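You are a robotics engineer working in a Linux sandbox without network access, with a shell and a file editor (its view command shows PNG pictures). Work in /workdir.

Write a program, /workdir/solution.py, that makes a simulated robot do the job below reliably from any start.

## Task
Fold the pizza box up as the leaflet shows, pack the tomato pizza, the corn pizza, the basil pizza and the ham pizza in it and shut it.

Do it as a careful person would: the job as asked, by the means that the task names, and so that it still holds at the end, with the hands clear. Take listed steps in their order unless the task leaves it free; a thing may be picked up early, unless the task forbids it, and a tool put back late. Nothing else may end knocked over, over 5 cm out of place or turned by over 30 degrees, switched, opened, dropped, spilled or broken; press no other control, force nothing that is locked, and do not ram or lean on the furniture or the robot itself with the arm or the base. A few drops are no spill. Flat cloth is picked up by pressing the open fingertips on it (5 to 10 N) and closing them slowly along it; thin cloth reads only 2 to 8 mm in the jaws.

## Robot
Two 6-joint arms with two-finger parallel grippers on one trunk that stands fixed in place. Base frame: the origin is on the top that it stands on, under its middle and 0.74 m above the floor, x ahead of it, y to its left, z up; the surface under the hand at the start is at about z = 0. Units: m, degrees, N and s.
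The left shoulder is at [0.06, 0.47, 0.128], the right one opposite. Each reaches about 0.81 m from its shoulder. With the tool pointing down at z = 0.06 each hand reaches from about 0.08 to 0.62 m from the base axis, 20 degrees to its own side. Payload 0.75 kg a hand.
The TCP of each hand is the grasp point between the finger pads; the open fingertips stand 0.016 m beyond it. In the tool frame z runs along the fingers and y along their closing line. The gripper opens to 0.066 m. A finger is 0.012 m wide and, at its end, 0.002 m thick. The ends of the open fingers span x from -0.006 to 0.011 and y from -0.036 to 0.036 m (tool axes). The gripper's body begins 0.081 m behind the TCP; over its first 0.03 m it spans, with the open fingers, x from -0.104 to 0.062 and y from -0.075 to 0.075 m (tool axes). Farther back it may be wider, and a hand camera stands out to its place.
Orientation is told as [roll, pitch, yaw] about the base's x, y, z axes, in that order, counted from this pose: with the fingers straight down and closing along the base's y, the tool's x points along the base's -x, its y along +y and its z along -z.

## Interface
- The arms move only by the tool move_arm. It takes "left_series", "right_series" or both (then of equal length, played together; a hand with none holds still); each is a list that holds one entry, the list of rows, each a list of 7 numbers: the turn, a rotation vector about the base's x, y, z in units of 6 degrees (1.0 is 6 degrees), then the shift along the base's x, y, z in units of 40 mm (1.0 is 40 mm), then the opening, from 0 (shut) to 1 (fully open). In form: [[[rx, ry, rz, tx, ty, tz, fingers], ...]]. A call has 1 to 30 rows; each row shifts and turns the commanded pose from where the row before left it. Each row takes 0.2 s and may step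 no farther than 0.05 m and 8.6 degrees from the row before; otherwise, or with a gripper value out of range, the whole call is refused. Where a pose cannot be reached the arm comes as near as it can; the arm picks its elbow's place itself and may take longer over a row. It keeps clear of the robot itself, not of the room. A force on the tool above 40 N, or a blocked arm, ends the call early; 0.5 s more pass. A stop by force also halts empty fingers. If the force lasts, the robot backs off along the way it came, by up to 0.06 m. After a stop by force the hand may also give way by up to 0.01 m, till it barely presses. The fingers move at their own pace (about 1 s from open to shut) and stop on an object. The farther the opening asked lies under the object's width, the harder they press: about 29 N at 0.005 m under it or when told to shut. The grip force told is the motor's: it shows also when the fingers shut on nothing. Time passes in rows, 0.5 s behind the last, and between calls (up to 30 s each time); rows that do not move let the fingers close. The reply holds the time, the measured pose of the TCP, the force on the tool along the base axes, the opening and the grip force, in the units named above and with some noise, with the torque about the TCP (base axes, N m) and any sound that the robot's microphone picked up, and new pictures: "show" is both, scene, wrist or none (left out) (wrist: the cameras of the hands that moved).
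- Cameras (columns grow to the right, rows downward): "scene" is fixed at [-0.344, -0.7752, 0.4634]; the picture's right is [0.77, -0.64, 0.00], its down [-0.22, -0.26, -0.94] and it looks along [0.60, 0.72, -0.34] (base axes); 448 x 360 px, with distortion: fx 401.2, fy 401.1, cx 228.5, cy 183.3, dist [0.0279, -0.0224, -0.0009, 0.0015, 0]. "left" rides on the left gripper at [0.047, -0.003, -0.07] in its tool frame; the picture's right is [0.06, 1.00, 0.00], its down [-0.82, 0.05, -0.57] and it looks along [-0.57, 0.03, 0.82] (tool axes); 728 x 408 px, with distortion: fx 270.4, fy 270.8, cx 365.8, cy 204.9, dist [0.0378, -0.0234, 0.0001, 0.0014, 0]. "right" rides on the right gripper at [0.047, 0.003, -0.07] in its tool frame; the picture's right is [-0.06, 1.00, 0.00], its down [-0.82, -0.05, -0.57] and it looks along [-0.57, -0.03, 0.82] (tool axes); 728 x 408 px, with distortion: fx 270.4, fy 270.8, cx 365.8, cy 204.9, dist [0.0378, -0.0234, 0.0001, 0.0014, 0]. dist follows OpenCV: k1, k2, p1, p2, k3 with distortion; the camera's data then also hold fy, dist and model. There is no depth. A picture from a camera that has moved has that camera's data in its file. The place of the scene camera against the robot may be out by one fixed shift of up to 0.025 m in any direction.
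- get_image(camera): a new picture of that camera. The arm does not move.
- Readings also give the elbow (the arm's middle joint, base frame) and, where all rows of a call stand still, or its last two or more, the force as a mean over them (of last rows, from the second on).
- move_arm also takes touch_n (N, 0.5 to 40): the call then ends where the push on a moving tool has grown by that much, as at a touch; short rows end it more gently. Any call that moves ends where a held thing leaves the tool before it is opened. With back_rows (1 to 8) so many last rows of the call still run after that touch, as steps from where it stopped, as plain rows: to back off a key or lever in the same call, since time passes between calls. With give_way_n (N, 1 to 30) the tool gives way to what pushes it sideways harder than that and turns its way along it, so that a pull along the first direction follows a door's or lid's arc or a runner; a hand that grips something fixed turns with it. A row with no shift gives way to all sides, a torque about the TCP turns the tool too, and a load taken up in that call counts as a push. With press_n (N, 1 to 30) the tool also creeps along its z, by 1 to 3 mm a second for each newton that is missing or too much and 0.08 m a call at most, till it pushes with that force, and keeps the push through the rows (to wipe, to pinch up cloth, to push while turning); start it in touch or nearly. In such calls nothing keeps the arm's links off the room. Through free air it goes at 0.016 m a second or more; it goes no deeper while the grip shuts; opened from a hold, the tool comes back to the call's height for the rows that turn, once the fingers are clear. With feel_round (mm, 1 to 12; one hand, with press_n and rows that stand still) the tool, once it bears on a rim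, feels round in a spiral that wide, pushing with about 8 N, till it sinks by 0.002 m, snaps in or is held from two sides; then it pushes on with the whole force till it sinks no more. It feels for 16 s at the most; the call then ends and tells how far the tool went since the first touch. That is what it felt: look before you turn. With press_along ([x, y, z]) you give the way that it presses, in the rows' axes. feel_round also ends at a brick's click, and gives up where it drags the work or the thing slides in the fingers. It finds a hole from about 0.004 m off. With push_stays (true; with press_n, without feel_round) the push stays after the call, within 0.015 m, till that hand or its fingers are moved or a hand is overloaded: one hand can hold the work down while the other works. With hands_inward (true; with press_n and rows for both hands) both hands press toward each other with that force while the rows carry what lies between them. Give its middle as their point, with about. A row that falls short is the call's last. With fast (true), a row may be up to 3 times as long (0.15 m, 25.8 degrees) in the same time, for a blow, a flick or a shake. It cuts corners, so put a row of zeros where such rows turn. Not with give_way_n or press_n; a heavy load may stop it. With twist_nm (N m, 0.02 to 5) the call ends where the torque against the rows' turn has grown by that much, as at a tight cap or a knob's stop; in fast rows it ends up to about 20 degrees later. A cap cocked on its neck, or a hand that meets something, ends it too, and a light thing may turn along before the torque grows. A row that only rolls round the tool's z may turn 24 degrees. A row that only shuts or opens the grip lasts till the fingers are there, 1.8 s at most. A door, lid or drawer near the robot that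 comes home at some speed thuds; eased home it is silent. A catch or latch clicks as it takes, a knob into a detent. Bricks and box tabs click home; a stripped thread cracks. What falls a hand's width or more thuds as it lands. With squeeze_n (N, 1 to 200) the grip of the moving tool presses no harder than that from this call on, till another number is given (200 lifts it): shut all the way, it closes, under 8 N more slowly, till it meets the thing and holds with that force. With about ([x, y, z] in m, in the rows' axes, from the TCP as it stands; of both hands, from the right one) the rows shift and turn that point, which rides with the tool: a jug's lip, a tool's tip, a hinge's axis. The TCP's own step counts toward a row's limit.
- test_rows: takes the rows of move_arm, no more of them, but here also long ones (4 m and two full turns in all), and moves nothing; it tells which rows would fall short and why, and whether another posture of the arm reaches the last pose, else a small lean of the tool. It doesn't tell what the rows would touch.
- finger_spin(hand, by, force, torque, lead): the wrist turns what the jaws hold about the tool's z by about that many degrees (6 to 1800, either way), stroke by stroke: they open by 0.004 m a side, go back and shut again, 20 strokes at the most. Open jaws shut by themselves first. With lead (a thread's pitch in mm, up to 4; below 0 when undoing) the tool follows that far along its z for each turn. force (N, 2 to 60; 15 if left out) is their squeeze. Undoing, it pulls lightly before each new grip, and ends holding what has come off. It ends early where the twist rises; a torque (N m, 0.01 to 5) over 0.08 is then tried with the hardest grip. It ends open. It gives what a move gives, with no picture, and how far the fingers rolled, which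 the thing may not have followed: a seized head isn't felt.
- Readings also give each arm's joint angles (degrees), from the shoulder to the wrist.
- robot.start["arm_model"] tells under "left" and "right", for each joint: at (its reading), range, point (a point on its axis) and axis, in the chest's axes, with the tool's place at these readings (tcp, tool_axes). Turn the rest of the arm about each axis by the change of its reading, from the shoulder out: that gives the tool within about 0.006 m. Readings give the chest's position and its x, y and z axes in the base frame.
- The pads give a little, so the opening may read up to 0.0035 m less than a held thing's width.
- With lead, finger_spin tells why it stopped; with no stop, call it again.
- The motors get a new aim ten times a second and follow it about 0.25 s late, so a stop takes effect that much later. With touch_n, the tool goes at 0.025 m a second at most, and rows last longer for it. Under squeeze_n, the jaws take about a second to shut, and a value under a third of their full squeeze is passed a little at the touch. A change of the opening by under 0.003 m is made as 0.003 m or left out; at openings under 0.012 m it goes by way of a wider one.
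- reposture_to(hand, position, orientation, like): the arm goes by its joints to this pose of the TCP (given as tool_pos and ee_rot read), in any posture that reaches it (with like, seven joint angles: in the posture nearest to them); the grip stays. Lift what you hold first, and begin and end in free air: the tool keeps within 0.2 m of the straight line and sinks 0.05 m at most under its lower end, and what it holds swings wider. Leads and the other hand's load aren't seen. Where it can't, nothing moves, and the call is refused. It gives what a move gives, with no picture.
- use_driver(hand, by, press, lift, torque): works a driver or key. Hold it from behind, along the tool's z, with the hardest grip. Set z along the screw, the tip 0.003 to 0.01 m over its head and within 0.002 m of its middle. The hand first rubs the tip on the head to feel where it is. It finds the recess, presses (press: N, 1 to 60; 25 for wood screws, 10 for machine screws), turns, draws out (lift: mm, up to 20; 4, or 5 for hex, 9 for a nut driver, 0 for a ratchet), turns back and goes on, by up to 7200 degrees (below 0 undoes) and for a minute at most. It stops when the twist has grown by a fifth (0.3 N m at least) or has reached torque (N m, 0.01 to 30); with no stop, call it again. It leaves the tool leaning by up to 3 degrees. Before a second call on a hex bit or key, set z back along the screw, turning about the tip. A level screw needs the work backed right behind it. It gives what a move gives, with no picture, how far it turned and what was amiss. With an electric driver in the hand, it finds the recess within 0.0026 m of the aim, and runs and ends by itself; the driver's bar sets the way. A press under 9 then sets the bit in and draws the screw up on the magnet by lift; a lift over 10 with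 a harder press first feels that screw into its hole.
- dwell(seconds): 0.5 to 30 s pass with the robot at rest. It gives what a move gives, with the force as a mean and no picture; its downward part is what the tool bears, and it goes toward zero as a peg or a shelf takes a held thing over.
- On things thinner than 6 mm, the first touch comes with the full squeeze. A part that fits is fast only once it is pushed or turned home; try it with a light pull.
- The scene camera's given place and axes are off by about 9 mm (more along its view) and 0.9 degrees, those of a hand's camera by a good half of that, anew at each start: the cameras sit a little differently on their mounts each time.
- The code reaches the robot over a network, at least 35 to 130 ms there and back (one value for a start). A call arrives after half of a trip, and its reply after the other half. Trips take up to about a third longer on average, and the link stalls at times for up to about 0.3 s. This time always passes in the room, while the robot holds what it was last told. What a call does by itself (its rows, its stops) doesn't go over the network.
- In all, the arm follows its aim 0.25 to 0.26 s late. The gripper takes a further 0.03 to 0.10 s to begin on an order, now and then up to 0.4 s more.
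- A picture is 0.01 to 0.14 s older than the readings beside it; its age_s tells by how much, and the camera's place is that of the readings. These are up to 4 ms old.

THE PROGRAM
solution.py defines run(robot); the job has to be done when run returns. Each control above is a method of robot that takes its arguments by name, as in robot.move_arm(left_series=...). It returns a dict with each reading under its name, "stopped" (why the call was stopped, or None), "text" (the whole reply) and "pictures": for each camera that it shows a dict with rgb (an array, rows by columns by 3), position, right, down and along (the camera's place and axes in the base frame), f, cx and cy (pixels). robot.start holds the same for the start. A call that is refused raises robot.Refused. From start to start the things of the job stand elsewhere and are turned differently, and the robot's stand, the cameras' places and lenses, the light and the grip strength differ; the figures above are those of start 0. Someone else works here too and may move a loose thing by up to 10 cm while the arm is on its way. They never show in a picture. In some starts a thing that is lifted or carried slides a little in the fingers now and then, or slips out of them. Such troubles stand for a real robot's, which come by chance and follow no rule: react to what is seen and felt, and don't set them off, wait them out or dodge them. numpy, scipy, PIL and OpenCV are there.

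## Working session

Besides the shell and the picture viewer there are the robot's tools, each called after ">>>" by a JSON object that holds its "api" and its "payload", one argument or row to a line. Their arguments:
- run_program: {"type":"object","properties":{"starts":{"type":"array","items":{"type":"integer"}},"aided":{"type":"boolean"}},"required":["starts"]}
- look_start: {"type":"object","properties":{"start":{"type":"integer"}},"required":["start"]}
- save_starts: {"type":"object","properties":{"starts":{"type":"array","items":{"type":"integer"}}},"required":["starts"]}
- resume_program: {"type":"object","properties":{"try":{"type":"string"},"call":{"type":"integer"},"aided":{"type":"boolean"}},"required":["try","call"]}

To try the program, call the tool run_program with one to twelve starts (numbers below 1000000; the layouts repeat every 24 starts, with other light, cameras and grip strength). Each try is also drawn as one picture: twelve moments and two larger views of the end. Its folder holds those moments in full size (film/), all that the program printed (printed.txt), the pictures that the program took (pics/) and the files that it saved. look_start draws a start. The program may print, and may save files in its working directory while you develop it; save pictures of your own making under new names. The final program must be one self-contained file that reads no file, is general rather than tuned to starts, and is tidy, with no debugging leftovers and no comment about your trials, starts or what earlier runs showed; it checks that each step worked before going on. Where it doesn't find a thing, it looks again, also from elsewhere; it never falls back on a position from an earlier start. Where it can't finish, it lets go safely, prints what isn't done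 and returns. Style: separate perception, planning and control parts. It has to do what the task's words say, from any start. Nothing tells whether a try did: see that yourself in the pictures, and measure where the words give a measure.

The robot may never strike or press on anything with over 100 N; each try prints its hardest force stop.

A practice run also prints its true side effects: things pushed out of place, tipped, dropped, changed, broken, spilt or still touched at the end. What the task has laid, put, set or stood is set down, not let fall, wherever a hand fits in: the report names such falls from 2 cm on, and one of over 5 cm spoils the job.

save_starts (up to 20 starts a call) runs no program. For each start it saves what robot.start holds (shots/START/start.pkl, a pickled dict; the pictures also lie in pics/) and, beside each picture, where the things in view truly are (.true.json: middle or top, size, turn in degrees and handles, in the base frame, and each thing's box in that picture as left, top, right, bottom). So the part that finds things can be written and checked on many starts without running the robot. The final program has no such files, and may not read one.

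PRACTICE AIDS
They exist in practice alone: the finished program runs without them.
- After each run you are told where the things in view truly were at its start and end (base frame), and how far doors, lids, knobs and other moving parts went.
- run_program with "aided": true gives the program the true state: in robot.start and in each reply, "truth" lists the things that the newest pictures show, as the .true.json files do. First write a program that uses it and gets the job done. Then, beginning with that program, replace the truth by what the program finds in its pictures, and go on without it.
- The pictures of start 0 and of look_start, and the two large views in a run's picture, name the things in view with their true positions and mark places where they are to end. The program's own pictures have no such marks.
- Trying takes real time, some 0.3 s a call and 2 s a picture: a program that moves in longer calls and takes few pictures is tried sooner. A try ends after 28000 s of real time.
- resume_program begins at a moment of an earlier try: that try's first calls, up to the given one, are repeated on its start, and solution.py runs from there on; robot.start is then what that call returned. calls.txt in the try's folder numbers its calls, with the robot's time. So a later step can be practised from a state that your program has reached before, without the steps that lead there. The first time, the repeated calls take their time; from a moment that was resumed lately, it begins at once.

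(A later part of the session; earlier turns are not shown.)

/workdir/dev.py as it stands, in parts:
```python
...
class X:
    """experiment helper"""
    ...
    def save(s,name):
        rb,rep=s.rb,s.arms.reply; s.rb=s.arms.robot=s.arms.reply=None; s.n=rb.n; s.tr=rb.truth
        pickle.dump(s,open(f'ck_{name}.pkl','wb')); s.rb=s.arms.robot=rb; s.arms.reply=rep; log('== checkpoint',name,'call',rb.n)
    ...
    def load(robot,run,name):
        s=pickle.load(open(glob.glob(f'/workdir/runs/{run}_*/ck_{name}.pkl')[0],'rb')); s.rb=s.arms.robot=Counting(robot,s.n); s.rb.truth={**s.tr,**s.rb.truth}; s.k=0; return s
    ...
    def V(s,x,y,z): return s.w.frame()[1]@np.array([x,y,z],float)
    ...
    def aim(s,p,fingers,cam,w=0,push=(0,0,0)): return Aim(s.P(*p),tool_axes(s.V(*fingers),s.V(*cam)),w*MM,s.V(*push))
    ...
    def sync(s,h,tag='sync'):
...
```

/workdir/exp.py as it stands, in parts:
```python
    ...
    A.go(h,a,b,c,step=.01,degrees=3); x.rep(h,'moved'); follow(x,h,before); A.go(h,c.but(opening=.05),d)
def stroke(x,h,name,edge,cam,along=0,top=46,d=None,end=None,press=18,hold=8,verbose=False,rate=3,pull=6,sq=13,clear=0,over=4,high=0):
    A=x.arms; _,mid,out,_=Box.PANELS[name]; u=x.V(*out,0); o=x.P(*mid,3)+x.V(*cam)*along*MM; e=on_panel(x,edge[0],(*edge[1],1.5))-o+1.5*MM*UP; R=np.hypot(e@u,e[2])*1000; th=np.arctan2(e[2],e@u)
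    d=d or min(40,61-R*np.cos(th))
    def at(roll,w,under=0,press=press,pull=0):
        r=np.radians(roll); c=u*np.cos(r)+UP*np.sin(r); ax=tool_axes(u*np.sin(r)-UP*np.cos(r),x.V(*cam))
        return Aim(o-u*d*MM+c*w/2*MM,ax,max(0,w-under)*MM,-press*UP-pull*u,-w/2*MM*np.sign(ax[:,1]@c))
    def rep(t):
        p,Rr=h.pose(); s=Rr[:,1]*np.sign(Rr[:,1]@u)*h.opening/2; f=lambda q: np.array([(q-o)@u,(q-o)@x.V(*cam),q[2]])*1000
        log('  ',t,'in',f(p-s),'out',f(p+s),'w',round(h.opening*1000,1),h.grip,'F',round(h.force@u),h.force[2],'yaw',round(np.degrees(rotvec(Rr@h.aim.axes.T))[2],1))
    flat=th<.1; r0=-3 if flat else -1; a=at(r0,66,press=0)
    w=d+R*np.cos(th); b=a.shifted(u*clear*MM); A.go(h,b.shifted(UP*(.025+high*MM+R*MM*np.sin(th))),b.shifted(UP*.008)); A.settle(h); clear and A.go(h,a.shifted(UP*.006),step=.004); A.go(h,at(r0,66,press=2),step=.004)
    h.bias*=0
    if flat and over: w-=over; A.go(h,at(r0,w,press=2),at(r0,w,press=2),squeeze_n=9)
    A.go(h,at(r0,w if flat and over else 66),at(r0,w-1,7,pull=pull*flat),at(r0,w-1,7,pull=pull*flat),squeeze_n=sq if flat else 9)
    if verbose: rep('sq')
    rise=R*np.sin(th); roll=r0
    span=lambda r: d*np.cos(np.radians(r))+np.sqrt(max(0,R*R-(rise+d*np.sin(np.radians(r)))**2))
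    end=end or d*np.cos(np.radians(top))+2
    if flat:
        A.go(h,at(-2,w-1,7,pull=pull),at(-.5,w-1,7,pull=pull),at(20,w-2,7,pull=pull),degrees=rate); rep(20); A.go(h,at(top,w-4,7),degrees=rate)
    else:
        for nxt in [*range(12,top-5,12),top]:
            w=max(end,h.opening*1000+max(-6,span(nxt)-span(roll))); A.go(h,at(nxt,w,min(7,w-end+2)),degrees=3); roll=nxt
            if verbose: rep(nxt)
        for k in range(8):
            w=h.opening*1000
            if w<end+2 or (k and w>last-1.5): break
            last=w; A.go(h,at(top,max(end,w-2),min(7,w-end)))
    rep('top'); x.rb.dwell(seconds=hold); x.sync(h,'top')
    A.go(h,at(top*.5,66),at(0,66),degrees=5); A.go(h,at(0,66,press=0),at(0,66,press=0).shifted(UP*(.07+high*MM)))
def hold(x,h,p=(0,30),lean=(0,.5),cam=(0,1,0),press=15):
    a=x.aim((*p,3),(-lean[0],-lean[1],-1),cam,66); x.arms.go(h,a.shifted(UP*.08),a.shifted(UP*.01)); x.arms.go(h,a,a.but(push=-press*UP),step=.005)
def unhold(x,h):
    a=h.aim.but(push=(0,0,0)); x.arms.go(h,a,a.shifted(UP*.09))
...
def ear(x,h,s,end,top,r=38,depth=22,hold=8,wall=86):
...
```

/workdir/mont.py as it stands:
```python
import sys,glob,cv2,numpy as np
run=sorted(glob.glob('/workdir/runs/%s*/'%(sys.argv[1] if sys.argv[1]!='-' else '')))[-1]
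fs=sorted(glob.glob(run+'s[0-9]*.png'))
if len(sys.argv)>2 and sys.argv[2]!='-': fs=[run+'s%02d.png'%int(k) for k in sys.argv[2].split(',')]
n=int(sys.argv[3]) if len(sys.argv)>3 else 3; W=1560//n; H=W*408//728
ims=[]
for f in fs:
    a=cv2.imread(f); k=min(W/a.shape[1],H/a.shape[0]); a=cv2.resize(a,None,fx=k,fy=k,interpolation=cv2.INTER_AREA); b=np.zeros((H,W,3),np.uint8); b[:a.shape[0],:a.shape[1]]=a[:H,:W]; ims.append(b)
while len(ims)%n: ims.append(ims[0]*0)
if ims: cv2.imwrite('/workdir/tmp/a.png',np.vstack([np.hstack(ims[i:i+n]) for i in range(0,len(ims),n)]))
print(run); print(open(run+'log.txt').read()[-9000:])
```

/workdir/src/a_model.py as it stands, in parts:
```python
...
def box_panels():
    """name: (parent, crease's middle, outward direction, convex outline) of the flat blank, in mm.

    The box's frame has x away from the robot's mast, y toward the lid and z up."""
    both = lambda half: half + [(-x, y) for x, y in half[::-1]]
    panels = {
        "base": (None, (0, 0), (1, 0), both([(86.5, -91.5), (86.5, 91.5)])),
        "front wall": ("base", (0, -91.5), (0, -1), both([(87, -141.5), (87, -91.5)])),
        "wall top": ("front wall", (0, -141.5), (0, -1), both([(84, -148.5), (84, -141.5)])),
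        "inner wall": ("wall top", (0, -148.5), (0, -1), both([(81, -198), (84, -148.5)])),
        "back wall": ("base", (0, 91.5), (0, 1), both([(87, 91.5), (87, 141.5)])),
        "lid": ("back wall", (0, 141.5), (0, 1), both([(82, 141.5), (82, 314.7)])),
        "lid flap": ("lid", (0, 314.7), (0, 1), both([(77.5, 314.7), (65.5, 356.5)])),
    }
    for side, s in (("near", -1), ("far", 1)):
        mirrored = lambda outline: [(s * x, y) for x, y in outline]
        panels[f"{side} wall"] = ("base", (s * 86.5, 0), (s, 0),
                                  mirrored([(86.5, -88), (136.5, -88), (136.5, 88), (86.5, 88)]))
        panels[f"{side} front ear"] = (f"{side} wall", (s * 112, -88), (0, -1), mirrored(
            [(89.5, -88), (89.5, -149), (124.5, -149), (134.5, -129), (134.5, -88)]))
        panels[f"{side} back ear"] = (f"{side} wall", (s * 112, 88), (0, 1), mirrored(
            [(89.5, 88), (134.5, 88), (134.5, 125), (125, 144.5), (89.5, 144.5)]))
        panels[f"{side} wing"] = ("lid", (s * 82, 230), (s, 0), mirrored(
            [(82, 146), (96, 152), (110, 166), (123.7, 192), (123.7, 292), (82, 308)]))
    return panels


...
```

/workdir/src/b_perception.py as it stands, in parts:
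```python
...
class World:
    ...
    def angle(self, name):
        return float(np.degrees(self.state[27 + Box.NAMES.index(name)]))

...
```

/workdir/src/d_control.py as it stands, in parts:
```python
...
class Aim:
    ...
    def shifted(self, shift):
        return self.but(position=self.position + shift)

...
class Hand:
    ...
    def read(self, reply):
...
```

View /workdir/tmp/a.png

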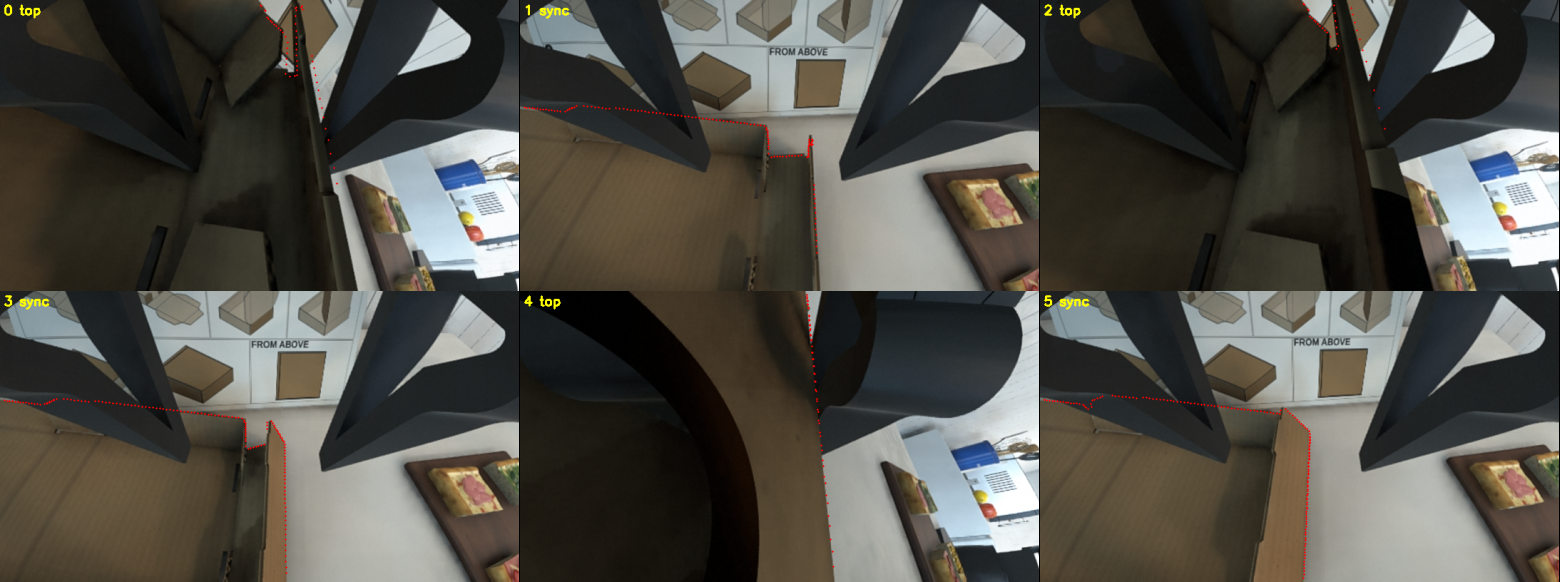

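```bash
cd /workdir && cat >> exp.py <<'E'
def rollover(x,h,cam=(-1,0,0),verbose=True):
    A=x.arms; rad=np.radians
    def at(O,lam,w,push=(0,0,0)):
        c=np.array([np.cos(rad(lam)),np.sin(rad(lam))]); m=np.array(O)+c*w/2
        return x.aim((0,*m),(0,c[1],-c[0]),cam,w,push)
    def raised(t,lam=40):
        t=rad(t); d=np.array([-np.cos(t),np.sin(t)]); n=np.array([-np.sin(t),-np.cos(t)]); H=np.array([-91.5,1.5])
        O=H+40*d+1.5*n; corner=H+58.5*d+1.5*n; c=np.array([np.cos(rad(lam)),np.sin(rad(lam))])
        return at(O+c*min(0,(corner-O)@c),lam,66)
    def rolled(psi,rho=40):
        phi=rad(np.interp(psi,[50,70,90],[0,45,90])); p=rad(psi); lam=np.interp(psi,[-8,45,90],[40,25,0])
        I=np.array([-91.5+7*np.sin(phi),51.5+7*np.cos(phi)])+rho*np.array([np.cos(p),-np.sin(p)])+1.5*np.array([np.sin(p),np.cos(p)])
        w=(I[0]+93)/np.cos(rad(lam)); return at((-93,I[1]-w*np.sin(rad(lam))),lam,w)
    t0=x.w.angle('front wall'); a=raised(t0); back=-a.axes[:,2]; out=x.V(0,-1,0)
    low=a.shifted(out*.006); low=low.shifted(low.axes[:,2]*0)
    A.go(h,low.shifted(back*.09)); A.go(h,low.shifted(back*.02),low,step=.012)
    if verbose: x.sync(h,'under')
    A.go(h,*[raised(t) for t in np.arange(t0,90,4)],raised(90),step=.006); x.rep(h,'up')
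    if verbose: x.sync(h,'up')
    for lo,hi in ((-8,30),(30,60),(60,90)):
        A.go(h,*[rolled(p) for p in np.arange(lo,hi+.1,2 if hi==30 else 3)],squeeze_n=200); x.rep(h,hi)
        if verbose: x.sync(h,str(hi))
    A.go(h,h.aim.but(opening=0)); A.go(h,h.aim); x.rep(h,'pinch'); x.sync(h,'pinch')
    A.go(h,h.aim.but(opening=.03)); x.sync(h,'open')
E
cat > solution.py <<'E'
import sys; sys.path.insert(0,'/workdir')
from exp import *
def run(robot):
    x=X.load(robot,'031','curl'); A=x.arms; F,L=x.F,x.L
    see=lambda: (A.go(L,x.aim((0,-100,140),(0,-.1,-1),(-1,0,0),66)),x.sync(L))
    stroke(x,L,'front wall',('wall top',(0,-150)),(-1,0,0),0,top=47,d=4.5,clear=8,over=0,high=50,pull=3); see()
    hold(x,L,(0,50),(0,.6)); x.save('front')
    rollover(x,F); x.sync('scene')
E
```

```text
(no output)
```

>>> {"api": "resume_program", "payload": {
  "try": "031_start0",
  "call": 220,
  "aided": true
}}

```text
start 0: the program ran to its end; ended at 465 s after 31 calls; force stops 0; side effects: pizza box is still touched; pizza box inner is still touched; picture: runs/033_start0/film.png
truly, at the start (base frame, m): pizza box middle [0.188, 0.071, 0.002], turned 29.0 degrees; tomato pizza middle [0.112, -0.203, 0.021], turned -85.0 degrees; pizza box inside top [0.187, 0.072, 0.003], turned 29.0 degrees; corn pizza middle [0.115, -0.297, 0.021], turned -2.0 degrees; basil pizza middle [0.219, -0.292, 0.021], turned 94.0 degrees; ham pizza middle [0.215, -0.198, 0.021], turned 179.0 degrees; pizza box right lid wing middle [0.164, 0.322, 0.002], turned to 0.0 degrees (shut 90.0, open 0.0); wooden serving board middle [0.165, -0.247, 0.006], turned -88.0 degrees; pizza box right back ear middle [0.229, 0.227, 0.002], turned to 0.0 degrees (shut 90.0, open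 0.0); leaflet middle [0.462, 0.102, 0.133], turned -88.0 degrees
truly, at the end (base frame, m): pizza box middle [0.228, 0.159, 0.001], turned -9.0 degrees; tomato pizza middle [0.112, -0.203, 0.021], turned -85.0 degrees; pizza box inside top [0.228, 0.161, 0.003], turned -9.0 degrees; corn pizza middle [0.115, -0.297, 0.021], turned -2.0 degrees; basil pizza middle [0.219, -0.292, 0.021], turned 94.0 degrees; ham pizza middle [0.215, -0.198, 0.021], turned 179.0 degrees; pizza box wall top middle [0.215, 0.07, 0.055], turned to 4.1 degrees (shut 90.0, open 0.0); pizza box inner wall middle [0.218, 0.093, 0.052], turned to 99.4 degrees (shut 90.0, open 0.0); pizza box front wall middle [0.215, 0.069, 0.027], turned to 91.0 degrees (shut 90.0, open 0.0); pizza box back wall middle [0.245, 0.274, 0.001], turned to 0.2 degrees (shut 90.0, open 0.0); pizza box right front ear middle [0.276, 0.07, 0.03], turned to 104.4 degrees (shut 90.0, open 0.0); pizza box left front ear middle [0.154, 0.082, 0.031], turned to 93.1 degrees (shut 90.0, open 0.0); pizza box left side middle [0.138, 0.172, 0.026], turned to 80.5 degrees (shut 90.0, open 0.0); pizza box right side middle [0.316, 0.146, 0.026], turned to 83.6 degrees (shut 90.0, open 0.0); pizza box left back ear middle [0.155, 0.287, 0.026], turned to -0.6 degrees (shut 90.0, open 0.0); pizza box right back ear middle [0.334, 0.261, 0.026], turned to 0.1 degrees (shut 90.0, open 0.0)
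truly, parts that move: pizza box right lid wing turns from 90 (shut) to 0 (open) degrees: 0 at the start, 0 to 0 on the way, 0 at the end; pizza box right back ear turns from 90 (shut) to 0 (open) degrees: 0 at the start, 0 to 0.1 on the way, 0.1 at the end; pizza box inner wall turns from 90 (shut) to 0 (open) degrees: 81.5 at the start, 77.9 to 99.4 on the way, 99.4 at the end; pizza box right front ear turns from 90 (shut) to 0 (open) degrees: 84.8 at the start, 84.7 to 108.7 on the way, 104.4 at the end; pizza box left front ear turns from 90 (shut) to 0 (open) degrees: 86.7 at the start, 86.5 to 112.5 on the way, 93.1 at the end; pizza box front wall turns from 90 (shut) to 0 (open) degrees: -0 at the start, -0 to 94.3 on the way, 91 at the end; pizza box wall top turns from 90 (shut) to 0 (open) degrees: 1.4 at the start, -1.1 to 4.9 on the way, 4.1 at the end; pizza box right side turns from 90 (shut) to 0 (open) degrees: 72.5 at the start, 72.3 to 83.6 on the way, 83.6 at the end
```

```bash
cd /workdir && python3 mont.py - 2,3,4,5,6,7,8,9 4
```

```text
/workdir/runs/033_start0/
   20 in [-8.5 -0.1  3. ] out [46.4  1.  21.2] w 57.8 7.1 F 7 13.5 yaw -1.1
   top in [-9.5 -0.4  3.6] out [28.8  1.5 42.6] w 54.7 11.0 F -6 22.9 yaw -1.2
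   sync 0 top {'front wall': 46, 'inner wall': 96, 'wall top': 5, 'far front ear': 85, 'near front ear': 86, 'far wall': 72, 'near wall': 78} box [1.  8.2 0.5] -2.0 tilt 0
   sync 1 sync {'inner wall': 82, 'far front ear': 85, 'near front ear': 86, 'wall top': 1, 'front wall': 18, 'far wall': 72, 'near wall': 78} box [ 0.2 -1.   0.5] 0.0 tilt 0
== checkpoint front call 234
   sync 2 under {'inner wall': 82, 'wall top': 1, 'front wall': 19, 'far front ear': 85, 'near front ear': 86, 'near wall': 78, 'near back ear': -1, 'far wall': 72} box [ 1.1 -0.8 -0.5] 1.0 tilt 0
up F tip [  0.8 -70.7  60.5] err [ 0.8 -2.9 -2.2] [-0.4  0.2 -0.1] w 64.6 1.0 force [-1.  -5.6  1.5]
   sync 3 up {'inner wall': 78, 'wall top': 1, 'front wall': 85, 'far front ear': 94, 'near front ear': 88, 'near wall': 78, 'far wall': 72} box [ 0.   0.  -0.5] 0.0 tilt 0
30 F tip [  1.2 -69.1  47.9] err [ 1.2  5.4 18.4] [ 1.8 -0.2 -0.1] w 45.2 7.7 force [ -0.7 -11.2  14.3]
   sync 4 30 {'wall top': 2, 'inner wall': 81, 'front wall': 94, 'far front ear': 108, 'near front ear': 112, 'near wall': 77, 'far wall': 76} box [-0.1  1.  -0.5] -1.0 tilt 0
60 F tip [  2.8 -71.8  50.4] err [ 2.8  8.4 30.2] [ 3.1 -0.7 -0.1] w 36.9 27.8 force [ -0.9 -13.   19.2]
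   sync 5 60 {'inner wall': 88, 'front wall': 94, 'far front ear': 108, 'near front ear': 111, 'near wall': 78, 'far wall': 78} box [ 0.   0.  -0.5] 0.0 tilt 0
90 F tip [  3.  -72.1  53.6] err [ 3.  15.9 42.1] [ 5.7 -0.9 -0.1] w 33.4 28.5 force [-0.6 -4.5 21.5]
   sync 6 90 {'inner wall': 92, 'wall top': 1, 'front wall': 94, 'far front ear': 109, 'near front ear': 112, 'near wall': 80, 'far wall': 80} box [ 0.   0.  -0.5] 0.0 tilt 0
pinch F tip [  2.9 -76.4  53. ] err [ 2.9 11.6 41.5] [ 4.5 -0.9 -0.1] w 26.6 25.0 force [-0.6 -8.1 26. ]
   sync 7 pinch {'wall top': -1, 'inner wall': 99, 'front wall': 92, 'far front ear': 107, 'near front ear': 110, 'near wall': 83, 'far wall': 82} box [ 0.   0.  -0.5] 0.0 tilt 0
   sync 8 open {'wall top': 4, 'inner wall': 99, 'front wall': 91, 'far front ear': 104, 'near front ear': 93, 'near wall': 80, 'far wall': 84} box [ 0.   0.  -0.5] 0.0 tilt 0
   sync 9 sync {'wall top': 4, 'inner wall': 99, 'front wall': 91, 'far front ear': 104, 'near front ear': 93, 'near wall': 80, 'far wall': 84} box [ 0.   0.  -0.5] 0.0 tilt 0
```

View /workdir/tmp/a.png

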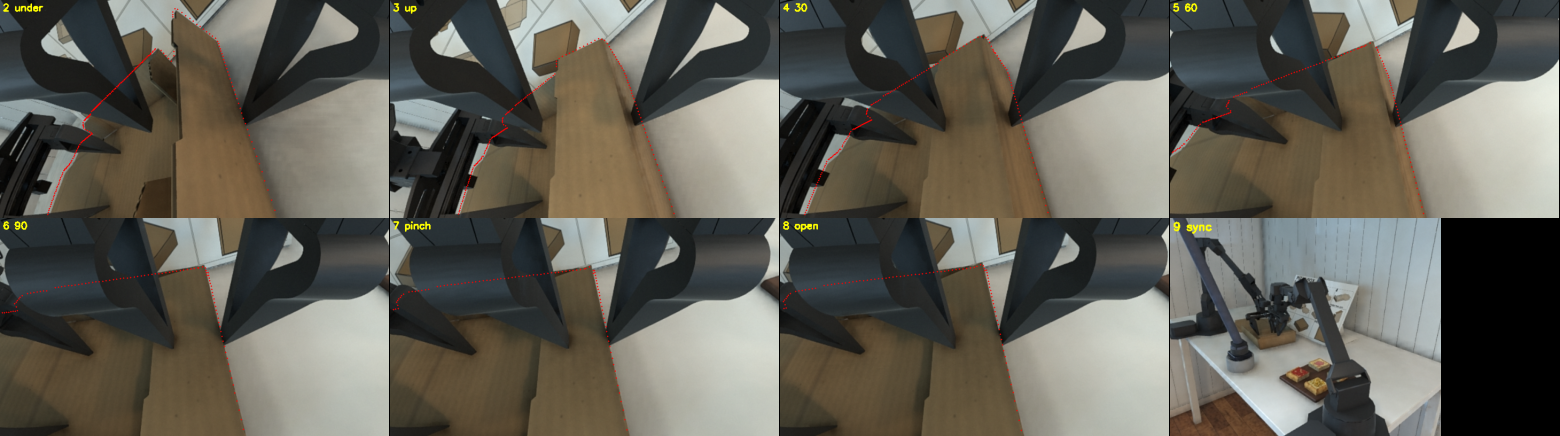

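```bash
cd /workdir && python3 - <<'E'
s=open('exp.py').read()
i=s.index("    def rolled(psi"); j=s.index("    t0=x.w.angle('front wall')")
s=s[:i]+'''    def rolled(psi,rho=40):
        phi=np.interp(psi,[45,70,90],[0,45,90]); p=rad(psi); lam=np.interp(psi,[-20,45,90],[42,25,0]); t=np.interp(psi,[-20,40,80],[80,82,90])
        h2=np.array([-91.5,1.5])+50*np.array([-np.cos(rad(t)),np.sin(rad(t))])+7*np.array([-np.cos(rad(t+phi)),np.sin(rad(t+phi))])
        I=h2+rho*np.array([np.cos(p),-np.sin(p)])+1.5*np.array([np.sin(p),np.cos(p)])
        n=np.array([np.sin(rad(t)),np.cos(rad(t))]); c=np.array([np.cos(rad(lam)),np.sin(rad(lam))]); w=((I-[-91.5,1.5])@n+1.5)/(c@n)+np.interp(psi,[0,40,70],[3,2,0])
        return at(I-c*w,lam,w)
'''+s[j:]
s=s.replace("np.arange(t0,90,4)],raised(90)","np.arange(t0,82,4)],raised(82)")
s=s.replace("((-8,30),(30,60),(60,90))","((-20,10),(10,34),(34,61),(60,90))").replace("2 if hi==30 else 3","3")
s=s.replace("    if verbose: x.sync(h,'under')\n","")
open('exp.py','w').write(s)
E
cat > solution.py <<'E'
import sys; sys.path.insert(0,'/workdir')
from exp import *
def run(robot):
    x=X.load(robot,'033','front'); A=x.arms; F,L=x.F,x.L
    rollover(x,F); x.sync('scene')
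E
```

```text
(no output)
```

>>> {"api": "resume_program", "payload": {
  "try": "033_start0",
  "call": 234,
  "aided": true
}}

```text
start 0: the program ran to its end; ended at 464 s after 18 calls; force stops 0; side effects: pizza box is still touched; pizza box inner is still touched; picture: runs/034_start0/film.png
truly, at the start (base frame, m): pizza box middle [0.188, 0.071, 0.002], turned 29.0 degrees; tomato pizza middle [0.112, -0.203, 0.021], turned -85.0 degrees; pizza box inside top [0.187, 0.072, 0.003], turned 29.0 degrees; corn pizza middle [0.115, -0.297, 0.021], turned -2.0 degrees; basil pizza middle [0.219, -0.292, 0.021], turned 94.0 degrees; ham pizza middle [0.215, -0.198, 0.021], turned 179.0 degrees; pizza box right lid wing middle [0.164, 0.322, 0.002], turned to 0.0 degrees (shut 90.0, open 0.0); wooden serving board middle [0.165, -0.247, 0.006], turned -88.0 degrees; pizza box right back ear middle [0.229, 0.227, 0.002], turned to 0.0 degrees (shut 90.0, open 0.0); leaflet middle [0.462, 0.102, 0.133], turned -88.0 degrees
truly, at the end (base frame, m): pizza box middle [0.228, 0.159, 0.001], turned -9.0 degrees; tomato pizza middle [0.112, -0.203, 0.021], turned -85.0 degrees; pizza box inside top [0.228, 0.161, 0.003], turned -9.0 degrees; corn pizza middle [0.115, -0.297, 0.021], turned -2.0 degrees; basil pizza middle [0.219, -0.292, 0.021], turned 94.0 degrees; ham pizza middle [0.215, -0.198, 0.021], turned 179.0 degrees; pizza box wall top middle [0.215, 0.071, 0.055], turned to 11.0 degrees (shut 90.0, open 0.0); pizza box inner wall middle [0.219, 0.096, 0.053], turned to 88.9 degrees (shut 90.0, open 0.0); pizza box front wall middle [0.215, 0.069, 0.027], turned to 92.3 degrees (shut 90.0, open 0.0); pizza box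 back wall middle [0.245, 0.274, 0.001], turned to 0.2 degrees (shut 90.0, open 0.0); pizza box right front ear middle [0.279, 0.075, 0.029], turned to 116.4 degrees (shut 90.0, open 0.0); pizza box left front ear middle [0.155, 0.09, 0.03], turned to 109.1 degrees (shut 90.0, open 0.0); pizza box left side middle [0.14, 0.172, 0.026], turned to 83.2 degrees (shut 90.0, open 0.0); pizza box right side middle [0.316, 0.146, 0.027], turned to 84.6 degrees (shut 90.0, open 0.0); pizza box left back ear middle [0.157, 0.287, 0.026], turned to -0.6 degrees (shut 90.0, open 0.0); pizza box right back ear middle [0.333, 0.261, 0.026], turned to 0.1 degrees (shut 90.0, open 0.0)
truly, parts that move: pizza box right lid wing turns from 90 (shut) to 0 (open) degrees: 0 at the start, 0 to 0 on the way, 0 at the end; pizza box right back ear turns from 90 (shut) to 0 (open) degrees: 0 at the start, 0 to 0.1 on the way, 0.1 at the end; pizza box inner wall turns from 90 (shut) to 0 (open) degrees: 81.5 at the start, 81.5 to 95.8 on the way, 88.9 at the end; pizza box right front ear turns from 90 (shut) to 0 (open) degrees: 84.8 at the start, 84.7 to 116.5 on the way, 116.4 at the end; pizza box left front ear turns from 90 (shut) to 0 (open) degrees: 86.7 at the start, 86.5 to 109.2 on the way, 109.1 at the end; pizza box front wall turns from 90 (shut) to 0 (open) degrees: -0 at the start, -0 to 93.5 on the way, 92.3 at the end; pizza box wall top turns from 90 (shut) to 0 (open) degrees: 1.4 at the start, 0.2 to 11 on the way, 11 at the end; pizza box right side turns from 90 (shut) to 0 (open) degrees: 72.5 at the start, 72.4 to 84.6 on the way, 84.6 at the end
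```

```bash
cd /workdir && python3 mont.py - - 4
```

```text
/workdir/runs/034_start0/
up F tip [  0.3 -76.7  58.6] err [ 0.3 -3.4 -3.5] [-0.6 -0.   0. ] w 64.6 1.1 force [-0.5 -5.8  0.1]
   sync 0 up {'inner wall': 82, 'wall top': 1, 'front wall': 76, 'far front ear': 85, 'near front ear': 86, 'near wall': 78, 'far wall': 72} box [ 1.1 -0.8 -0.5] 1.0 tilt 0
10 F tip [ -1.5 -74.7  50. ] err [-1.5  5.4 10.8] [ 1.7 -0.2  0.2] w 47.5 2.3 force [-1.  -3.3  5.7]
   sync 1 10 {'wall top': 1, 'inner wall': 84, 'front wall': 86, 'far front ear': 102, 'near front ear': 89, 'near wall': 78, 'far wall': 73} box [ 0.   0.  -0.5] -1.0 tilt 0
34 F tip [  0.1 -72.1  47.7] err [ 0.1  9.6 19.4] [ 3.  -0.4  0. ] w 40.3 11.6 force [ 1.1 -2.2 10.3]
   sync 2 34 {'wall top': 1, 'inner wall': 86, 'front wall': 94, 'far front ear': 114, 'near front ear': 107, 'near wall': 78, 'far wall': 77} box [ 0.   0.  -0.5] 0.0 tilt 0
61 F tip [  0.1 -73.2  51.5] err [ 0.1  9.6 31.4] [ 3.7 -0.5  0.1] w 32.3 19.1 force [-1.2 -9.8 18.3]
   sync 3 61 {'inner wall': 89, 'front wall': 94, 'far front ear': 114, 'near front ear': 107, 'near wall': 78, 'far wall': 78} box [-0.2  1.  -0.5] 0.0 tilt 0
90 F tip [  0.6 -74.   54.6] err [ 0.6 14.  43.1] [ 5.5 -0.8  0.4] w 30.0 28.7 force [-0.9 -7.6 22.4]
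   sync 4 90 {'inner wall': 89, 'wall top': 2, 'front wall': 94, 'far front ear': 115, 'near front ear': 108, 'near wall': 80, 'far wall': 80} box [ 0.   0.  -0.5] 0.0 tilt 0
pinch F tip [  0.5 -77.   54. ] err [ 0.5 11.  42.5] [ 4.6 -0.9  0.4] w 25.1 28.5 force [ -0.6 -10.9  26.7]
   sync 5 pinch {'inner wall': 96, 'front wall': 93, 'far front ear': 115, 'near front ear': 108, 'near wall': 81, 'far wall': 82} box [ 0.   0.  -0.5] 0.0 tilt 0
   sync 6 open {'wall top': 11, 'inner wall': 89, 'front wall': 92, 'far front ear': 116, 'near front ear': 109, 'near wall': 83, 'far wall': 84} box [ 0.   0.  -0.5] 0.0 tilt 0
   sync 7 sync {'wall top': 11, 'inner wall': 89, 'front wall': 92, 'far front ear': 116, 'near front ear': 109, 'near wall': 83, 'far wall': 85} box [ 0.   0.  -0.5] 0.0 tilt 0
```

```bash
cd /workdir && python3 - <<'E'
s=open('exp.py').read()
s=s.replace("over=4,high=0):","over=4,high=0,beta=150):")
s=s.replace("d=d or min(40,61-R*np.cos(th))","d=d or min(32,61-R*np.cos(th))")
s=s.replace("end=end or d*np.cos(np.radians(top))+2","be=np.radians(beta); end=(d*np.sin(be)+1.5*np.cos(be)+1.5)/np.sin(be-np.radians(top))")
s=s.replace("min(7,w-end+2)),degrees=3)","min(7,w-end)),degrees=3)")
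s=s.replace("            if w<end+2 or (k and w>last-1.5): break\n            last=w; A.go(h,at(top,max(end,w-2),min(7,w-end)))",
"            if w<end+1 or (k and w>last-.7): break\n            last=w; v=max(end,w-2); A.go(h,at(top,v,min(7,v-end)),squeeze_n=13)")
s=s.replace("rep('top'); x.rb.dwell","rep(f'top d={d:.0f} end={end:.1f}'); x.rb.dwell")
open('exp.py','w').write(s)
E
cat > solution.py <<'E'
import sys; sys.path.insert(0,'/workdir')
from exp import *
def run(robot):
    x=X.load(robot,'027','nea'); A=x.arms; F,L=x.F,x.L
    see=lambda s=0: (A.go(L,x.aim((s*50,90,110),(0,0,-1),(0,1,0),66)),x.sync(L))
    for s,n in ((1,'far wall'),(-1,'near wall')):
        for beta in (152,160):
            stroke(x,L,n,(n,(s*136.5,0)),(0,1,0),20,top=42,beta=beta,hold=10); see(s)
            if x.w.angle(n)>86: break
    x.save('walls')
    hold(x,L,(0,60),(0,.6))
    seeF=lambda: (A.go(F,x.aim((10,-110,110),(0,.1,-1),(0,-1,0),66)),x.sync(F))
    seeF()
    ear(x,F,1,'front',150,wall=88)
    ear(x,F,-1,'front',150,wall=88); seeF(); x.rep(L)
    unhold(x,L); A.go(F,F.home); x.save('ears')
E
```

```text
(no output)
```

>>> {"api": "resume_program", "payload": {
  "try": "027_start0",
  "call": 146,
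  "aided": true
}}

```text
start 0: the program crashed; ended at 363 s after 60 calls; force stops 1, the hardest at 42 N; side effects: pizza box left side is still touched; picture: runs/035_start0/film.png
truly, at the start (base frame, m): pizza box middle [0.188, 0.071, 0.002], turned 29.0 degrees; tomato pizza middle [0.112, -0.203, 0.021], turned -85.0 degrees; pizza box inside top [0.187, 0.072, 0.003], turned 29.0 degrees; corn pizza middle [0.115, -0.297, 0.021], turned -2.0 degrees; basil pizza middle [0.219, -0.292, 0.021], turned 94.0 degrees; ham pizza middle [0.215, -0.198, 0.021], turned 179.0 degrees; pizza box right lid wing middle [0.164, 0.322, 0.002], turned to 0.0 degrees (shut 90.0, open 0.0); wooden serving board middle [0.165, -0.247, 0.006], turned -88.0 degrees; pizza box right back ear middle [0.229, 0.227, 0.002], turned to 0.0 degrees (shut 90.0, open 0.0); leaflet middle [0.462, 0.102, 0.133], turned -88.0 degrees
truly, at the end (base frame, m): pizza box middle [0.209, 0.116, 0.002], turned -2.0 degrees; tomato pizza middle [0.112, -0.203, 0.021], turned -85.0 degrees; pizza box inside top [0.21, 0.118, 0.003], turned -2.0 degrees; corn pizza middle [0.115, -0.297, 0.021], turned -2.0 degrees; basil pizza middle [0.219, -0.292, 0.021], turned 94.0 degrees; ham pizza middle [0.215, -0.198, 0.021], turned 179.0 degrees; pizza box left side middle [0.133, 0.119, 0.025], turned to 113.4 degrees (shut 90.0, open 0.0); pizza box left back ear middle [0.132, 0.235, 0.027], turned to -13.1 degrees (shut 90.0, open 0.0); pizza box back wall middle [0.214, 0.233, 0.002], turned to 0.2 degrees (shut 90.0, open 0.0); pizza box left front ear middle [0.122, 0.003, 0.027], turned to -13.1 degrees (shut 90.0, open 0.0); pizza box front wall middle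 [0.205, -0.001, 0.002], turned to 0.1 degrees (shut 90.0, open 0.0); pizza box right side middle [0.297, 0.112, 0.027], turned to 87.4 degrees (shut 90.0, open 0.0); pizza box wall top middle [0.203, -0.029, 0.002], turned to -0.0 degrees (shut 90.0, open 0.0); wooden serving board middle [0.165, -0.247, 0.006], turned -88.0 degrees; pizza box inner wall middle [0.202, -0.057, 0.002], turned to -0.0 degrees (shut 90.0, open 0.0); pizza box right front ear middle [0.298, -0.005, 0.026], turned to -11.6 degrees (shut 90.0, open 0.0)
truly, parts that move: pizza box right lid wing turns from 90 (shut) to 0 (open) degrees: 0 at the start, 0 to 0.1 on the way, 0 at the end; pizza box right back ear turns from 90 (shut) to 0 (open) degrees: 0 at the start, -27.9 to 0.3 on the way, -11.6 at the end; pizza box left back ear turns from 90 (shut) to 0 (open) degrees: -0.7 at the start, -30.9 to -0.7 on the way, -13.1 at the end; pizza box left side turns from 90 (shut) to 0 (open) degrees: 79.4 at the start, 79.1 to 147.5 on the way, 113.4 at the end; pizza box back wall turns from 90 (shut) to 0 (open) degrees: 0 at the start, 0 to 0.2 on the way, 0.2 at the end; pizza box right side turns from 90 (shut) to 0 (open) degrees: 72.2 at the start, 72.2 to 146.7 on the way, 87.4 at the end; pizza box lid turns from 90 (shut) to 0 (open) degrees: -0 at the start, -0 to -0 on the way, 0 at the end; pizza box left lid wing turns from 90 (shut) to 0 (open) degrees: 0 at the start, 0 to 0 on the way, 0 at the end
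Traceback (most recent call last):
  File "solution.py", line 8, in run
    stroke(x,L,n,(n,(s*136.5,0)),(0,1,0),20,top=42,beta=beta,hold=10); see(s)
    ~~~~~~^^^^^^^^^^^^^^^^^^^^^^^^^^^^^^^^^^^^^^^^^^^^^^^^^^^^^^^^^^^
  File "/workdir/exp.py", line 44, in stroke
    A.go(h,at(top*.5,66),at(0,66),degrees=5); A.go(h,at(0,66,press=0),at(0,66,press=0).shifted(UP*(.07+high*MM)))
    ~~~~^^^^^^^^^^^^^^^^^^^^^^^^^^^^^^^^^^^^
  File "/workdir/src/d_control.py", line 151, in go
    self.move({hand: list(aims)}, **options)
    ~~~~~~~~~^^^^^^^^^^^^^^^^^^^^^^^^^^^^^^^
  File "/workdir/src/d_control.py", line 147, in move
    raise Unfinished(stopped)
dev.Unfinished: stopped in row 2 (left hand): the force on the tool passed its limit at 42 N (the readings are from after the stop); the commanded pose is now the measured one
```

```bash
cd /workdir && python3 mont.py - - 4
```

```text
/workdir/runs/035_start0/
   top d=32 end=16.2 in [-27.6   3.2   3.1] out [-14.6   4.1  14.2] w 17.1 6.2 F 6 25.2 yaw 2.3
   sync 0 top {'far wall': 141, 'far back ear': -12, 'far front ear': -13, 'near wall': 79, 'near back ear': -1} box [-2.  -0.1  0.5] 0.0 tilt 0
   sync 1 sync {'far wall': 84, 'near back ear': -1, 'near wall': 79} box [-1.  -0.   0.5] 0.0 tilt 0
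   top d=32 end=12.5 in [-25.7   2.2   3.7] out [-14.9   2.8  13.1] w 14.4 8.7 F 8 23.9 yaw 2.1
   sync 2 top {'far wall': 147, 'far back ear': -28, 'far front ear': -28, 'near wall': 79, 'near back ear': -1} box [-1.   1.   0.5] 0.0 tilt 0
   sync 3 sync {'far back ear': -12, 'far wall': 87, 'near back ear': -1, 'near wall': 79, 'far front ear': -12} box [-2.  -0.1  0.5] 0.0 tilt 0
   top d=32 end=16.2 in [-30.9  -1.5   3.8] out [-18.2  -1.1  14.5] w 16.7 4.7 F 6 29.2 yaw -1.6
   sync 4 top {'near wall': 143, 'near back ear': -20, 'near front ear': -20, 'far wall': 87, 'far back ear': -12, 'far front ear': -12} box [1.  0.  0.5] 0.0 tilt 0
   sync 5 sync {'near back ear': -7, 'near wall': 85, 'far back ear': -12, 'far wall': 87, 'near front ear': -7} box [-1.   1.   0.5] 0.0 tilt 0
   top d=32 end=12.5 in [-29.7  -0.3   3.5] out [-18.7   0.   12.8] w 14.4 9.9 F 8 28.7 yaw -1.9
   sync 6 top {'near wall': 148, 'near back ear': -31, 'near front ear': -31, 'far wall': 87, 'far back ear': -12} box [ 1.  -1.   0.5] 0.0 tilt 0
  [call 206] stops so far: 1, the hardest at 42 N | stopped in row 2 (left hand): the force on the tool passed its limit at 42 N (the readings are from after the stop); the commanded pose is now the measured one
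```

```bash
cd /workdir && python3 - <<'E'
s=open('exp.py').read()
s=s.replace("A.go(h,at(top*.5,66),at(0,66),degrees=5); A.go(h,at(0,66,press=0),at(0,66,press=0).shifted(UP*(.07+high*MM)))",
"a=at(top,66,press=0); A.go(h,at(top,h.opening*1000+4,press=10),at(top,66,press=6),a,a.shifted(-a.axes[:,2]*.05+UP*.01),a.shifted(-a.axes[:,2]*.06+UP*(.05+high*MM)))")
s=s.replace("        return at(I-c*w,lam,w)","        return at(I-c*w,lam,w,(0,0,-np.interp(psi,[-20,0,50,90],[0,2.5,3,1])))")
open('exp.py','w').write(s)
E
cat > solution.py <<'E'
import sys; sys.path.insert(0,'/workdir')
from exp import *
def run(robot):
    x=X.load(robot,'027','nea'); A=x.arms; F,L=x.F,x.L
    see=lambda s=0: (A.go(L,x.aim((s*50,90,110),(0,0,-1),(0,1,0),66)),x.sync(L))
    for s,n in ((1,'far wall'),(-1,'near wall')):
        stroke(x,L,n,(n,(s*136.5,0)),(0,1,0),20,top=42,beta=152,hold=10); see(s)
    x.save('walls')
    hold(x,L,(0,60),(0,.6))
    seeF=lambda: (A.go(F,x.aim((10,-110,110),(0,.1,-1),(0,-1,0),66)),x.sync(F))
    seeF()
    ear(x,F,1,'front',150,wall=88)
    ear(x,F,-1,'front',150,wall=88); seeF(); x.rep(L)
    unhold(x,L); A.go(F,F.home); x.save('ears')
    see=lambda: (A.go(L,x.aim((0,-110,140),(0,-.1,-1),(-1,0,0),66)),x.sync(L))
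    for k in range(5):
        stroke(x,L,'wall top',('inner wall',(0,-198)),(-1,0,0),0,top=45,beta=135); see()
        if x.w.angle('wall top')+x.w.angle('inner wall')>65: break
    else: return
    x.save('curl')
    stroke(x,L,'front wall',('wall top',(0,-150)),(-1,0,0),0,top=45,d=4.5,clear=8,over=0,high=50,pull=3); see()
    if x.w.angle('front wall')<12: return
    hold(x,L,(0,50),(0,.6)); x.save('front')
    rollover(x,F); x.sync('scene')
E
```

```text
(no output)
```

>>> {"api": "resume_program", "payload": {
  "try": "027_start0",
  "call": 146,
  "aided": true
}}

```text
start 0: the program crashed; ended at 499 s after 116 calls; force stops 0; side effects: pizza box is still touched; pizza box front is still touched; pizza box inner is still touched; picture: runs/036_start0/film.png
truly, at the start (base frame, m): pizza box middle [0.188, 0.071, 0.002], turned 29.0 degrees; tomato pizza middle [0.112, -0.203, 0.021], turned -85.0 degrees; pizza box inside top [0.187, 0.072, 0.003], turned 29.0 degrees; corn pizza middle [0.115, -0.297, 0.021], turned -2.0 degrees; basil pizza middle [0.219, -0.292, 0.021], turned 94.0 degrees; ham pizza middle [0.215, -0.198, 0.021], turned 179.0 degrees; pizza box right lid wing middle [0.164, 0.322, 0.002], turned to 0.0 degrees (shut 90.0, open 0.0); wooden serving board middle [0.165, -0.247, 0.006], turned -88.0 degrees; pizza box right back ear middle [0.229, 0.227, 0.002], turned to 0.0 degrees (shut 90.0, open 0.0); leaflet middle [0.462, 0.102, 0.133], turned -88.0 degrees
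truly, at the end (base frame, m): pizza box middle [0.227, 0.234, 0.001], turned -5.0 degrees; tomato pizza middle [0.112, -0.203, 0.021], turned -85.0 degrees; pizza box inside top [0.227, 0.236, 0.003], turned -5.0 degrees; corn pizza middle [0.115, -0.297, 0.021], turned -2.0 degrees; basil pizza middle [0.219, -0.292, 0.021], turned 94.0 degrees; ham pizza middle [0.215, -0.198, 0.021], turned 179.0 degrees; pizza box wall top middle [0.219, 0.145, 0.055], turned to -0.2 degrees (shut 90.0, open 0.0); pizza box inner wall middle [0.222, 0.169, 0.052], turned to 102.4 degrees (shut 90.0, open 0.0); pizza box front wall middle [0.219, 0.144, 0.027], turned to 91.5 degrees (shut 90.0, open 0.0); pizza box back wall middle [0.237, 0.351, 0.001], turned to 0.2 degrees (shut 90.0, open 0.0); pizza box right front ear middle [0.281, 0.151, 0.029], turned to 108.3 degrees (shut 90.0, open 0.0); pizza box left front ear middle [0.159, 0.163, 0.029], turned to 113.6 degrees (shut 90.0, open 0.0); pizza box left side middle [0.139, 0.242, 0.027], turned to 85.6 degrees (shut 90.0, open 0.0); pizza box right side middle [0.316, 0.227, 0.027], turned to 84.4 degrees (shut 90.0, open 0.0); pizza box left back ear middle [0.146, 0.358, 0.026], turned to -5.2 degrees (shut 90.0, open 0.0); pizza box right back ear middle [0.326, 0.343, 0.026], turned to -1.1 degrees (shut 90.0, open 0.0)
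truly, parts that move: pizza box right lid wing turns from 90 (shut) to 0 (open) degrees: 0 at the start, 0 to 0.1 on the way, 0.1 at the end; pizza box right back ear turns from 90 (shut) to 0 (open) degrees: 0 at the start, -10 to 0.1 on the way, -1.1 at the end; pizza box left back ear turns from 90 (shut) to 0 (open) degrees: -0.7 at the start, -19.5 to -0.7 on the way, -5.2 at the end; pizza box left side turns from 90 (shut) to 0 (open) degrees: 79.4 at the start, 76.7 to 143.2 on the way, 85.6 at the end; pizza box back wall turns from 90 (shut) to 0 (open) degrees: 0 at the start, -0.5 to 0.3 on the way, 0.2 at the end; pizza box right side turns from 90 (shut) to 0 (open) degrees: 72.2 at the start, 72.2 to 139.1 on the way, 84.4 at the end; pizza box lid turns from 90 (shut) to 0 (open) degrees: -0 at the start, -0.2 to -0 on the way, -0.1 at the end; pizza box left lid wing turns from 90 (shut) to 0 (open) degrees: 0 at the start, 0 to 0 on the way, 0 at the end
Traceback (most recent call last):
  File "solution.py", line 24, in run
    rollover(x,F); x.sync('scene')
    ~~~~~~~~^^^^^
  File "/workdir/exp.py", line 89, in rollover
    A.go(h,*[rolled(p) for p in np.arange(lo,hi+.1,3)],squeeze_n=200); x.rep(h,hi)
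    ~~~~^^^^^^^^^^^^^^^^^^^^^^^^^^^^^^^^^^^^^^^^^^^^^^^^^^^^^^^^^^^^^
  File "/workdir/src/d_control.py", line 151, in go
    self.move({hand: list(aims)}, **options)
    ~~~~~~~~~^^^^^^^^^^^^^^^^^^^^^^^^^^^^^^^
  File "/workdir/src/d_control.py", line 136, in move
    rows = {f"{hand.name}_series": [hand.rows(aims)[0]] for hand, aims in parts.items()}
                                    ~~~~~~~~~^^^^^^
  File "/workdir/src/d_control.py", line 78, in rows
    raise Unfinished(f"the {self.name} hand cannot reach {aim.position.round(3)}")
dev.Unfinished: the right hand cannot reach [0.2 0.2 0. ]
```

```bash
cd /workdir && python3 mont.py - - 4 | sed "s/'//g"
```

```text
/workdir/runs/036_start0/
   top d=32 end=16.2 in [-27.    3.5   3.3] out [-14.4   4.3  14.2] w 16.7 6.7 F 6 23.8 yaw 2.6
   sync 0 top {far wall: 139, far back ear: -10, far front ear: -10, near wall: 79, near back ear: -1} box [-2.  -0.1  0.5] 0.0 tilt 0
   sync 1 sync {far back ear: -1, far wall: 82, near back ear: -1, near wall: 79, far front ear: -1} box [-2.  -0.1  0.5] 0.0 tilt 0
   top d=32 end=16.2 in [-30.9  -1.3   3.3] out [-17.5  -0.8  14.6] w 17.5 6.3 F 9 30.6 yaw -1.8
   sync 2 top {near wall: 143, near back ear: -20, near front ear: -20, far wall: 82, far back ear: -1, far front ear: -1} box [ 0.  -1.   0.5] -1.0 tilt 0
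   sync 3 sync {near back ear: -8, near wall: 85, far back ear: -1, far wall: 82, near front ear: -8} box [0.  0.  0.5] 0.0 tilt 0
== checkpoint walls call 174
   sync 4 sync {far back ear: -1, near back ear: -8, near wall: 85, far wall: 82, far front ear: -1, near front ear: -8} box [ 1.1 -1.9 -0.5] 0.0 tilt 0
start F tip [  90.7 -127.7   29.5] err [ 2.5 -1.8  2. ] [ 0.1  0.2 -0.1] w 5.3 0.3 force [1.6 2.2 0. ]
end F tip [ 67.6 -55.6  28.9] err [-0.9 -0.5  0.8] [-0.1  0.2  0.1] w 5.7 0.0 force [-1.4 -3.7  0.7]
   sync 5 ear {far front ear: 144, far wall: 80, near back ear: -8, far back ear: -1, near wall: 85} box [-0.9 -1.1 -0.5] -1.0 tilt 0
start F tip [ -94.3 -126.4   27.1] err [-1.7 -0.8 -0.2] [-0.  -0.1  0.3] w 4.2 0.2 force [0.2 0.1 0.4]
end F tip [-68.2 -56.   28.8] err [ 0.2 -0.9  0.6] [-0.2  0.1 -0.2] w 4.6 0.4 force [-0.4 -4.7 -0.8]
   sync 6 ear {near front ear: 149, near wall: 80, far back ear: -1, near back ear: -8, far wall: 78, far front ear: 84} box [ 0.   0.  -0.5] 0.0 tilt 0
   sync 7 sync {far back ear: -1, near back ear: -8, far front ear: 84, near wall: 77, far wall: 78, near front ear: 88} box [ 0.   0.  -0.5] 0.0 tilt 0
 L tip [ 0.9 62.6  4.8] err [ 2.2 -0.4  1.8] [-0.4 -0.2 -0.4] w 65.7 0.0 force [-0.7  0.2 26.6]
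== checkpoint ears call 196
   20 in [-11.9  -0.3   3. ] out [36.2  0.7 18.3] w 50.5 5.9 F 6 17.2 yaw -1.1
   top d=5 end=3.6 in [-10.   -1.8   3.3] out [25.2 -0.1 37.3] w 49.0 7.5 F -7 18.9 yaw -1.5
   sync 8 top {inner wall: 21, wall top: -1, far front ear: 84, near front ear: 88, far wall: 78, near wall: 77, far back ear: -1} box [ 6.  14.5  0.5] -2.0 tilt 0
   sync 9 sync {far front ear: 84, near front ear: 88, inner wall: 20, wall top: -1, front wall: -1, far wall: 78, near wall: 77} box [-0.  29.2  0.5] 1.0 tilt 0
   top d=7 end=5.4 in [-7.8  0.5  4.5] out [20.8  1.8 32.8] w 40.3 10.1 F 6 17.2 yaw -1.1
   sync 10 top {inner wall: 67, wall top: 2, far front ear: 84, near front ear: 87, far wall: 78, near wall: 77} box [ 2.9 13.3  0.5] -2.0 tilt 0
   sync 11 sync {inner wall: 36, far front ear: 83, near front ear: 87, far wall: 78, near wall: 77} box [ 0.1 32.2  0.5] 1.0 tilt 0
   top d=14 end=10.1 in [-13.5  -1.7   2.3] out [-6.7 -1.4  9. ] w 9.5 1.1 F 5 19.6 yaw -1.0
   sync 12 top {inner wall: 147, wall top: 5, far front ear: 83, near front ear: 87, far wall: 78, near wall: 77} box [0.  0.  0.5] 0.0 tilt 0
   sync 13 sync {inner wall: 87, far front ear: 83, near front ear: 87, wall top: 1, far wall: 78, near wall: 77} box [-3.4 32.8  0.5] 2.0 tilt 0
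== checkpoint curl call 239
   20 in [-6.3 -0.9  3.2] out [48.2  0.1 22.3] w 57.8 6.9 F 7 12.7 yaw -0.8
   top d=4 end=2.5 in [-5.5 -2.6  3.9] out [33.6 -0.6 41.4] w 54.3 11.1 F 0 22.5 yaw -1.2
   sync 14 top {front wall: 46, inner wall: 101, wall top: 5, far front ear: 83, near front ear: 87, far wall: 78, near wall: 77, far back ear: -1} box [0.6 5.1 0.5] -1.0 tilt 0
   sync 15 sync {inner wall: 87, far front ear: 83, wall top: 1, near front ear: 87, front wall: 22, far wall: 78, near wall: 77} box [-2.8 -2.3  0.5] 0.0 tilt 0
== checkpoint front call 252
up F tip [  0.6 -74.5  60.3] err [ 0.6 -1.2 -1.8] [-0.3  0.1  0.2] w 66.1 0.1 force [-1.7 -7.1 -0.1]
   sync 16 up {inner wall: 87, wall top: 1, front wall: 80, far front ear: 87, near front ear: 87, near wall: 77, far wall: 78, far back ear: -1, near back ear: -5} box [ 1.1 -0.9 -0.5] 0.0 tilt 0
10 F tip [  1.5 -78.6  46.3] err [1.5 1.5 7.1] [ 0.9 -0.3  0. ] w 48.3 5.5 force [-0.7 -5.6  6.3]
   sync 17 10 {inner wall: 96, wall top: 2, front wall: 78, far front ear: 92, near front ear: 96, near wall: 78, far wall: 78, near back ear: -5, far back ear: -1} box [ 0.   0.  -0.5] 0.0 tilt 0
34 F tip [  1.6 -75.7  44. ] err [ 1.6  6.  15.7] [ 1.9 -0.5 -0. ] w 41.4 13.9 force [-1.1 -2.2  8.9]
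   sync 18 34 {inner wall: 99, front wall: 86, far front ear: 103, near front ear: 108, near wall: 81, far wall: 81, near back ear: -5, far back ear: -1} box [ 0.   0.  -0.5] 0.0 tilt 0
61 F tip [  1.2 -76.2  46.8] err [ 1.2  6.7 26.7] [ 2.9 -0.8 -0. ] w 30.4 16.6 force [-0.6 -7.1 16.5]
   sync 19 61 {inner wall: 102, front wall: 92, far front ear: 108, near front ear: 114, near wall: 86, far wall: 84, near back ear: -5, far back ear: -1} box [ 0.   0.  -0.5] 0.0 tilt 0
```

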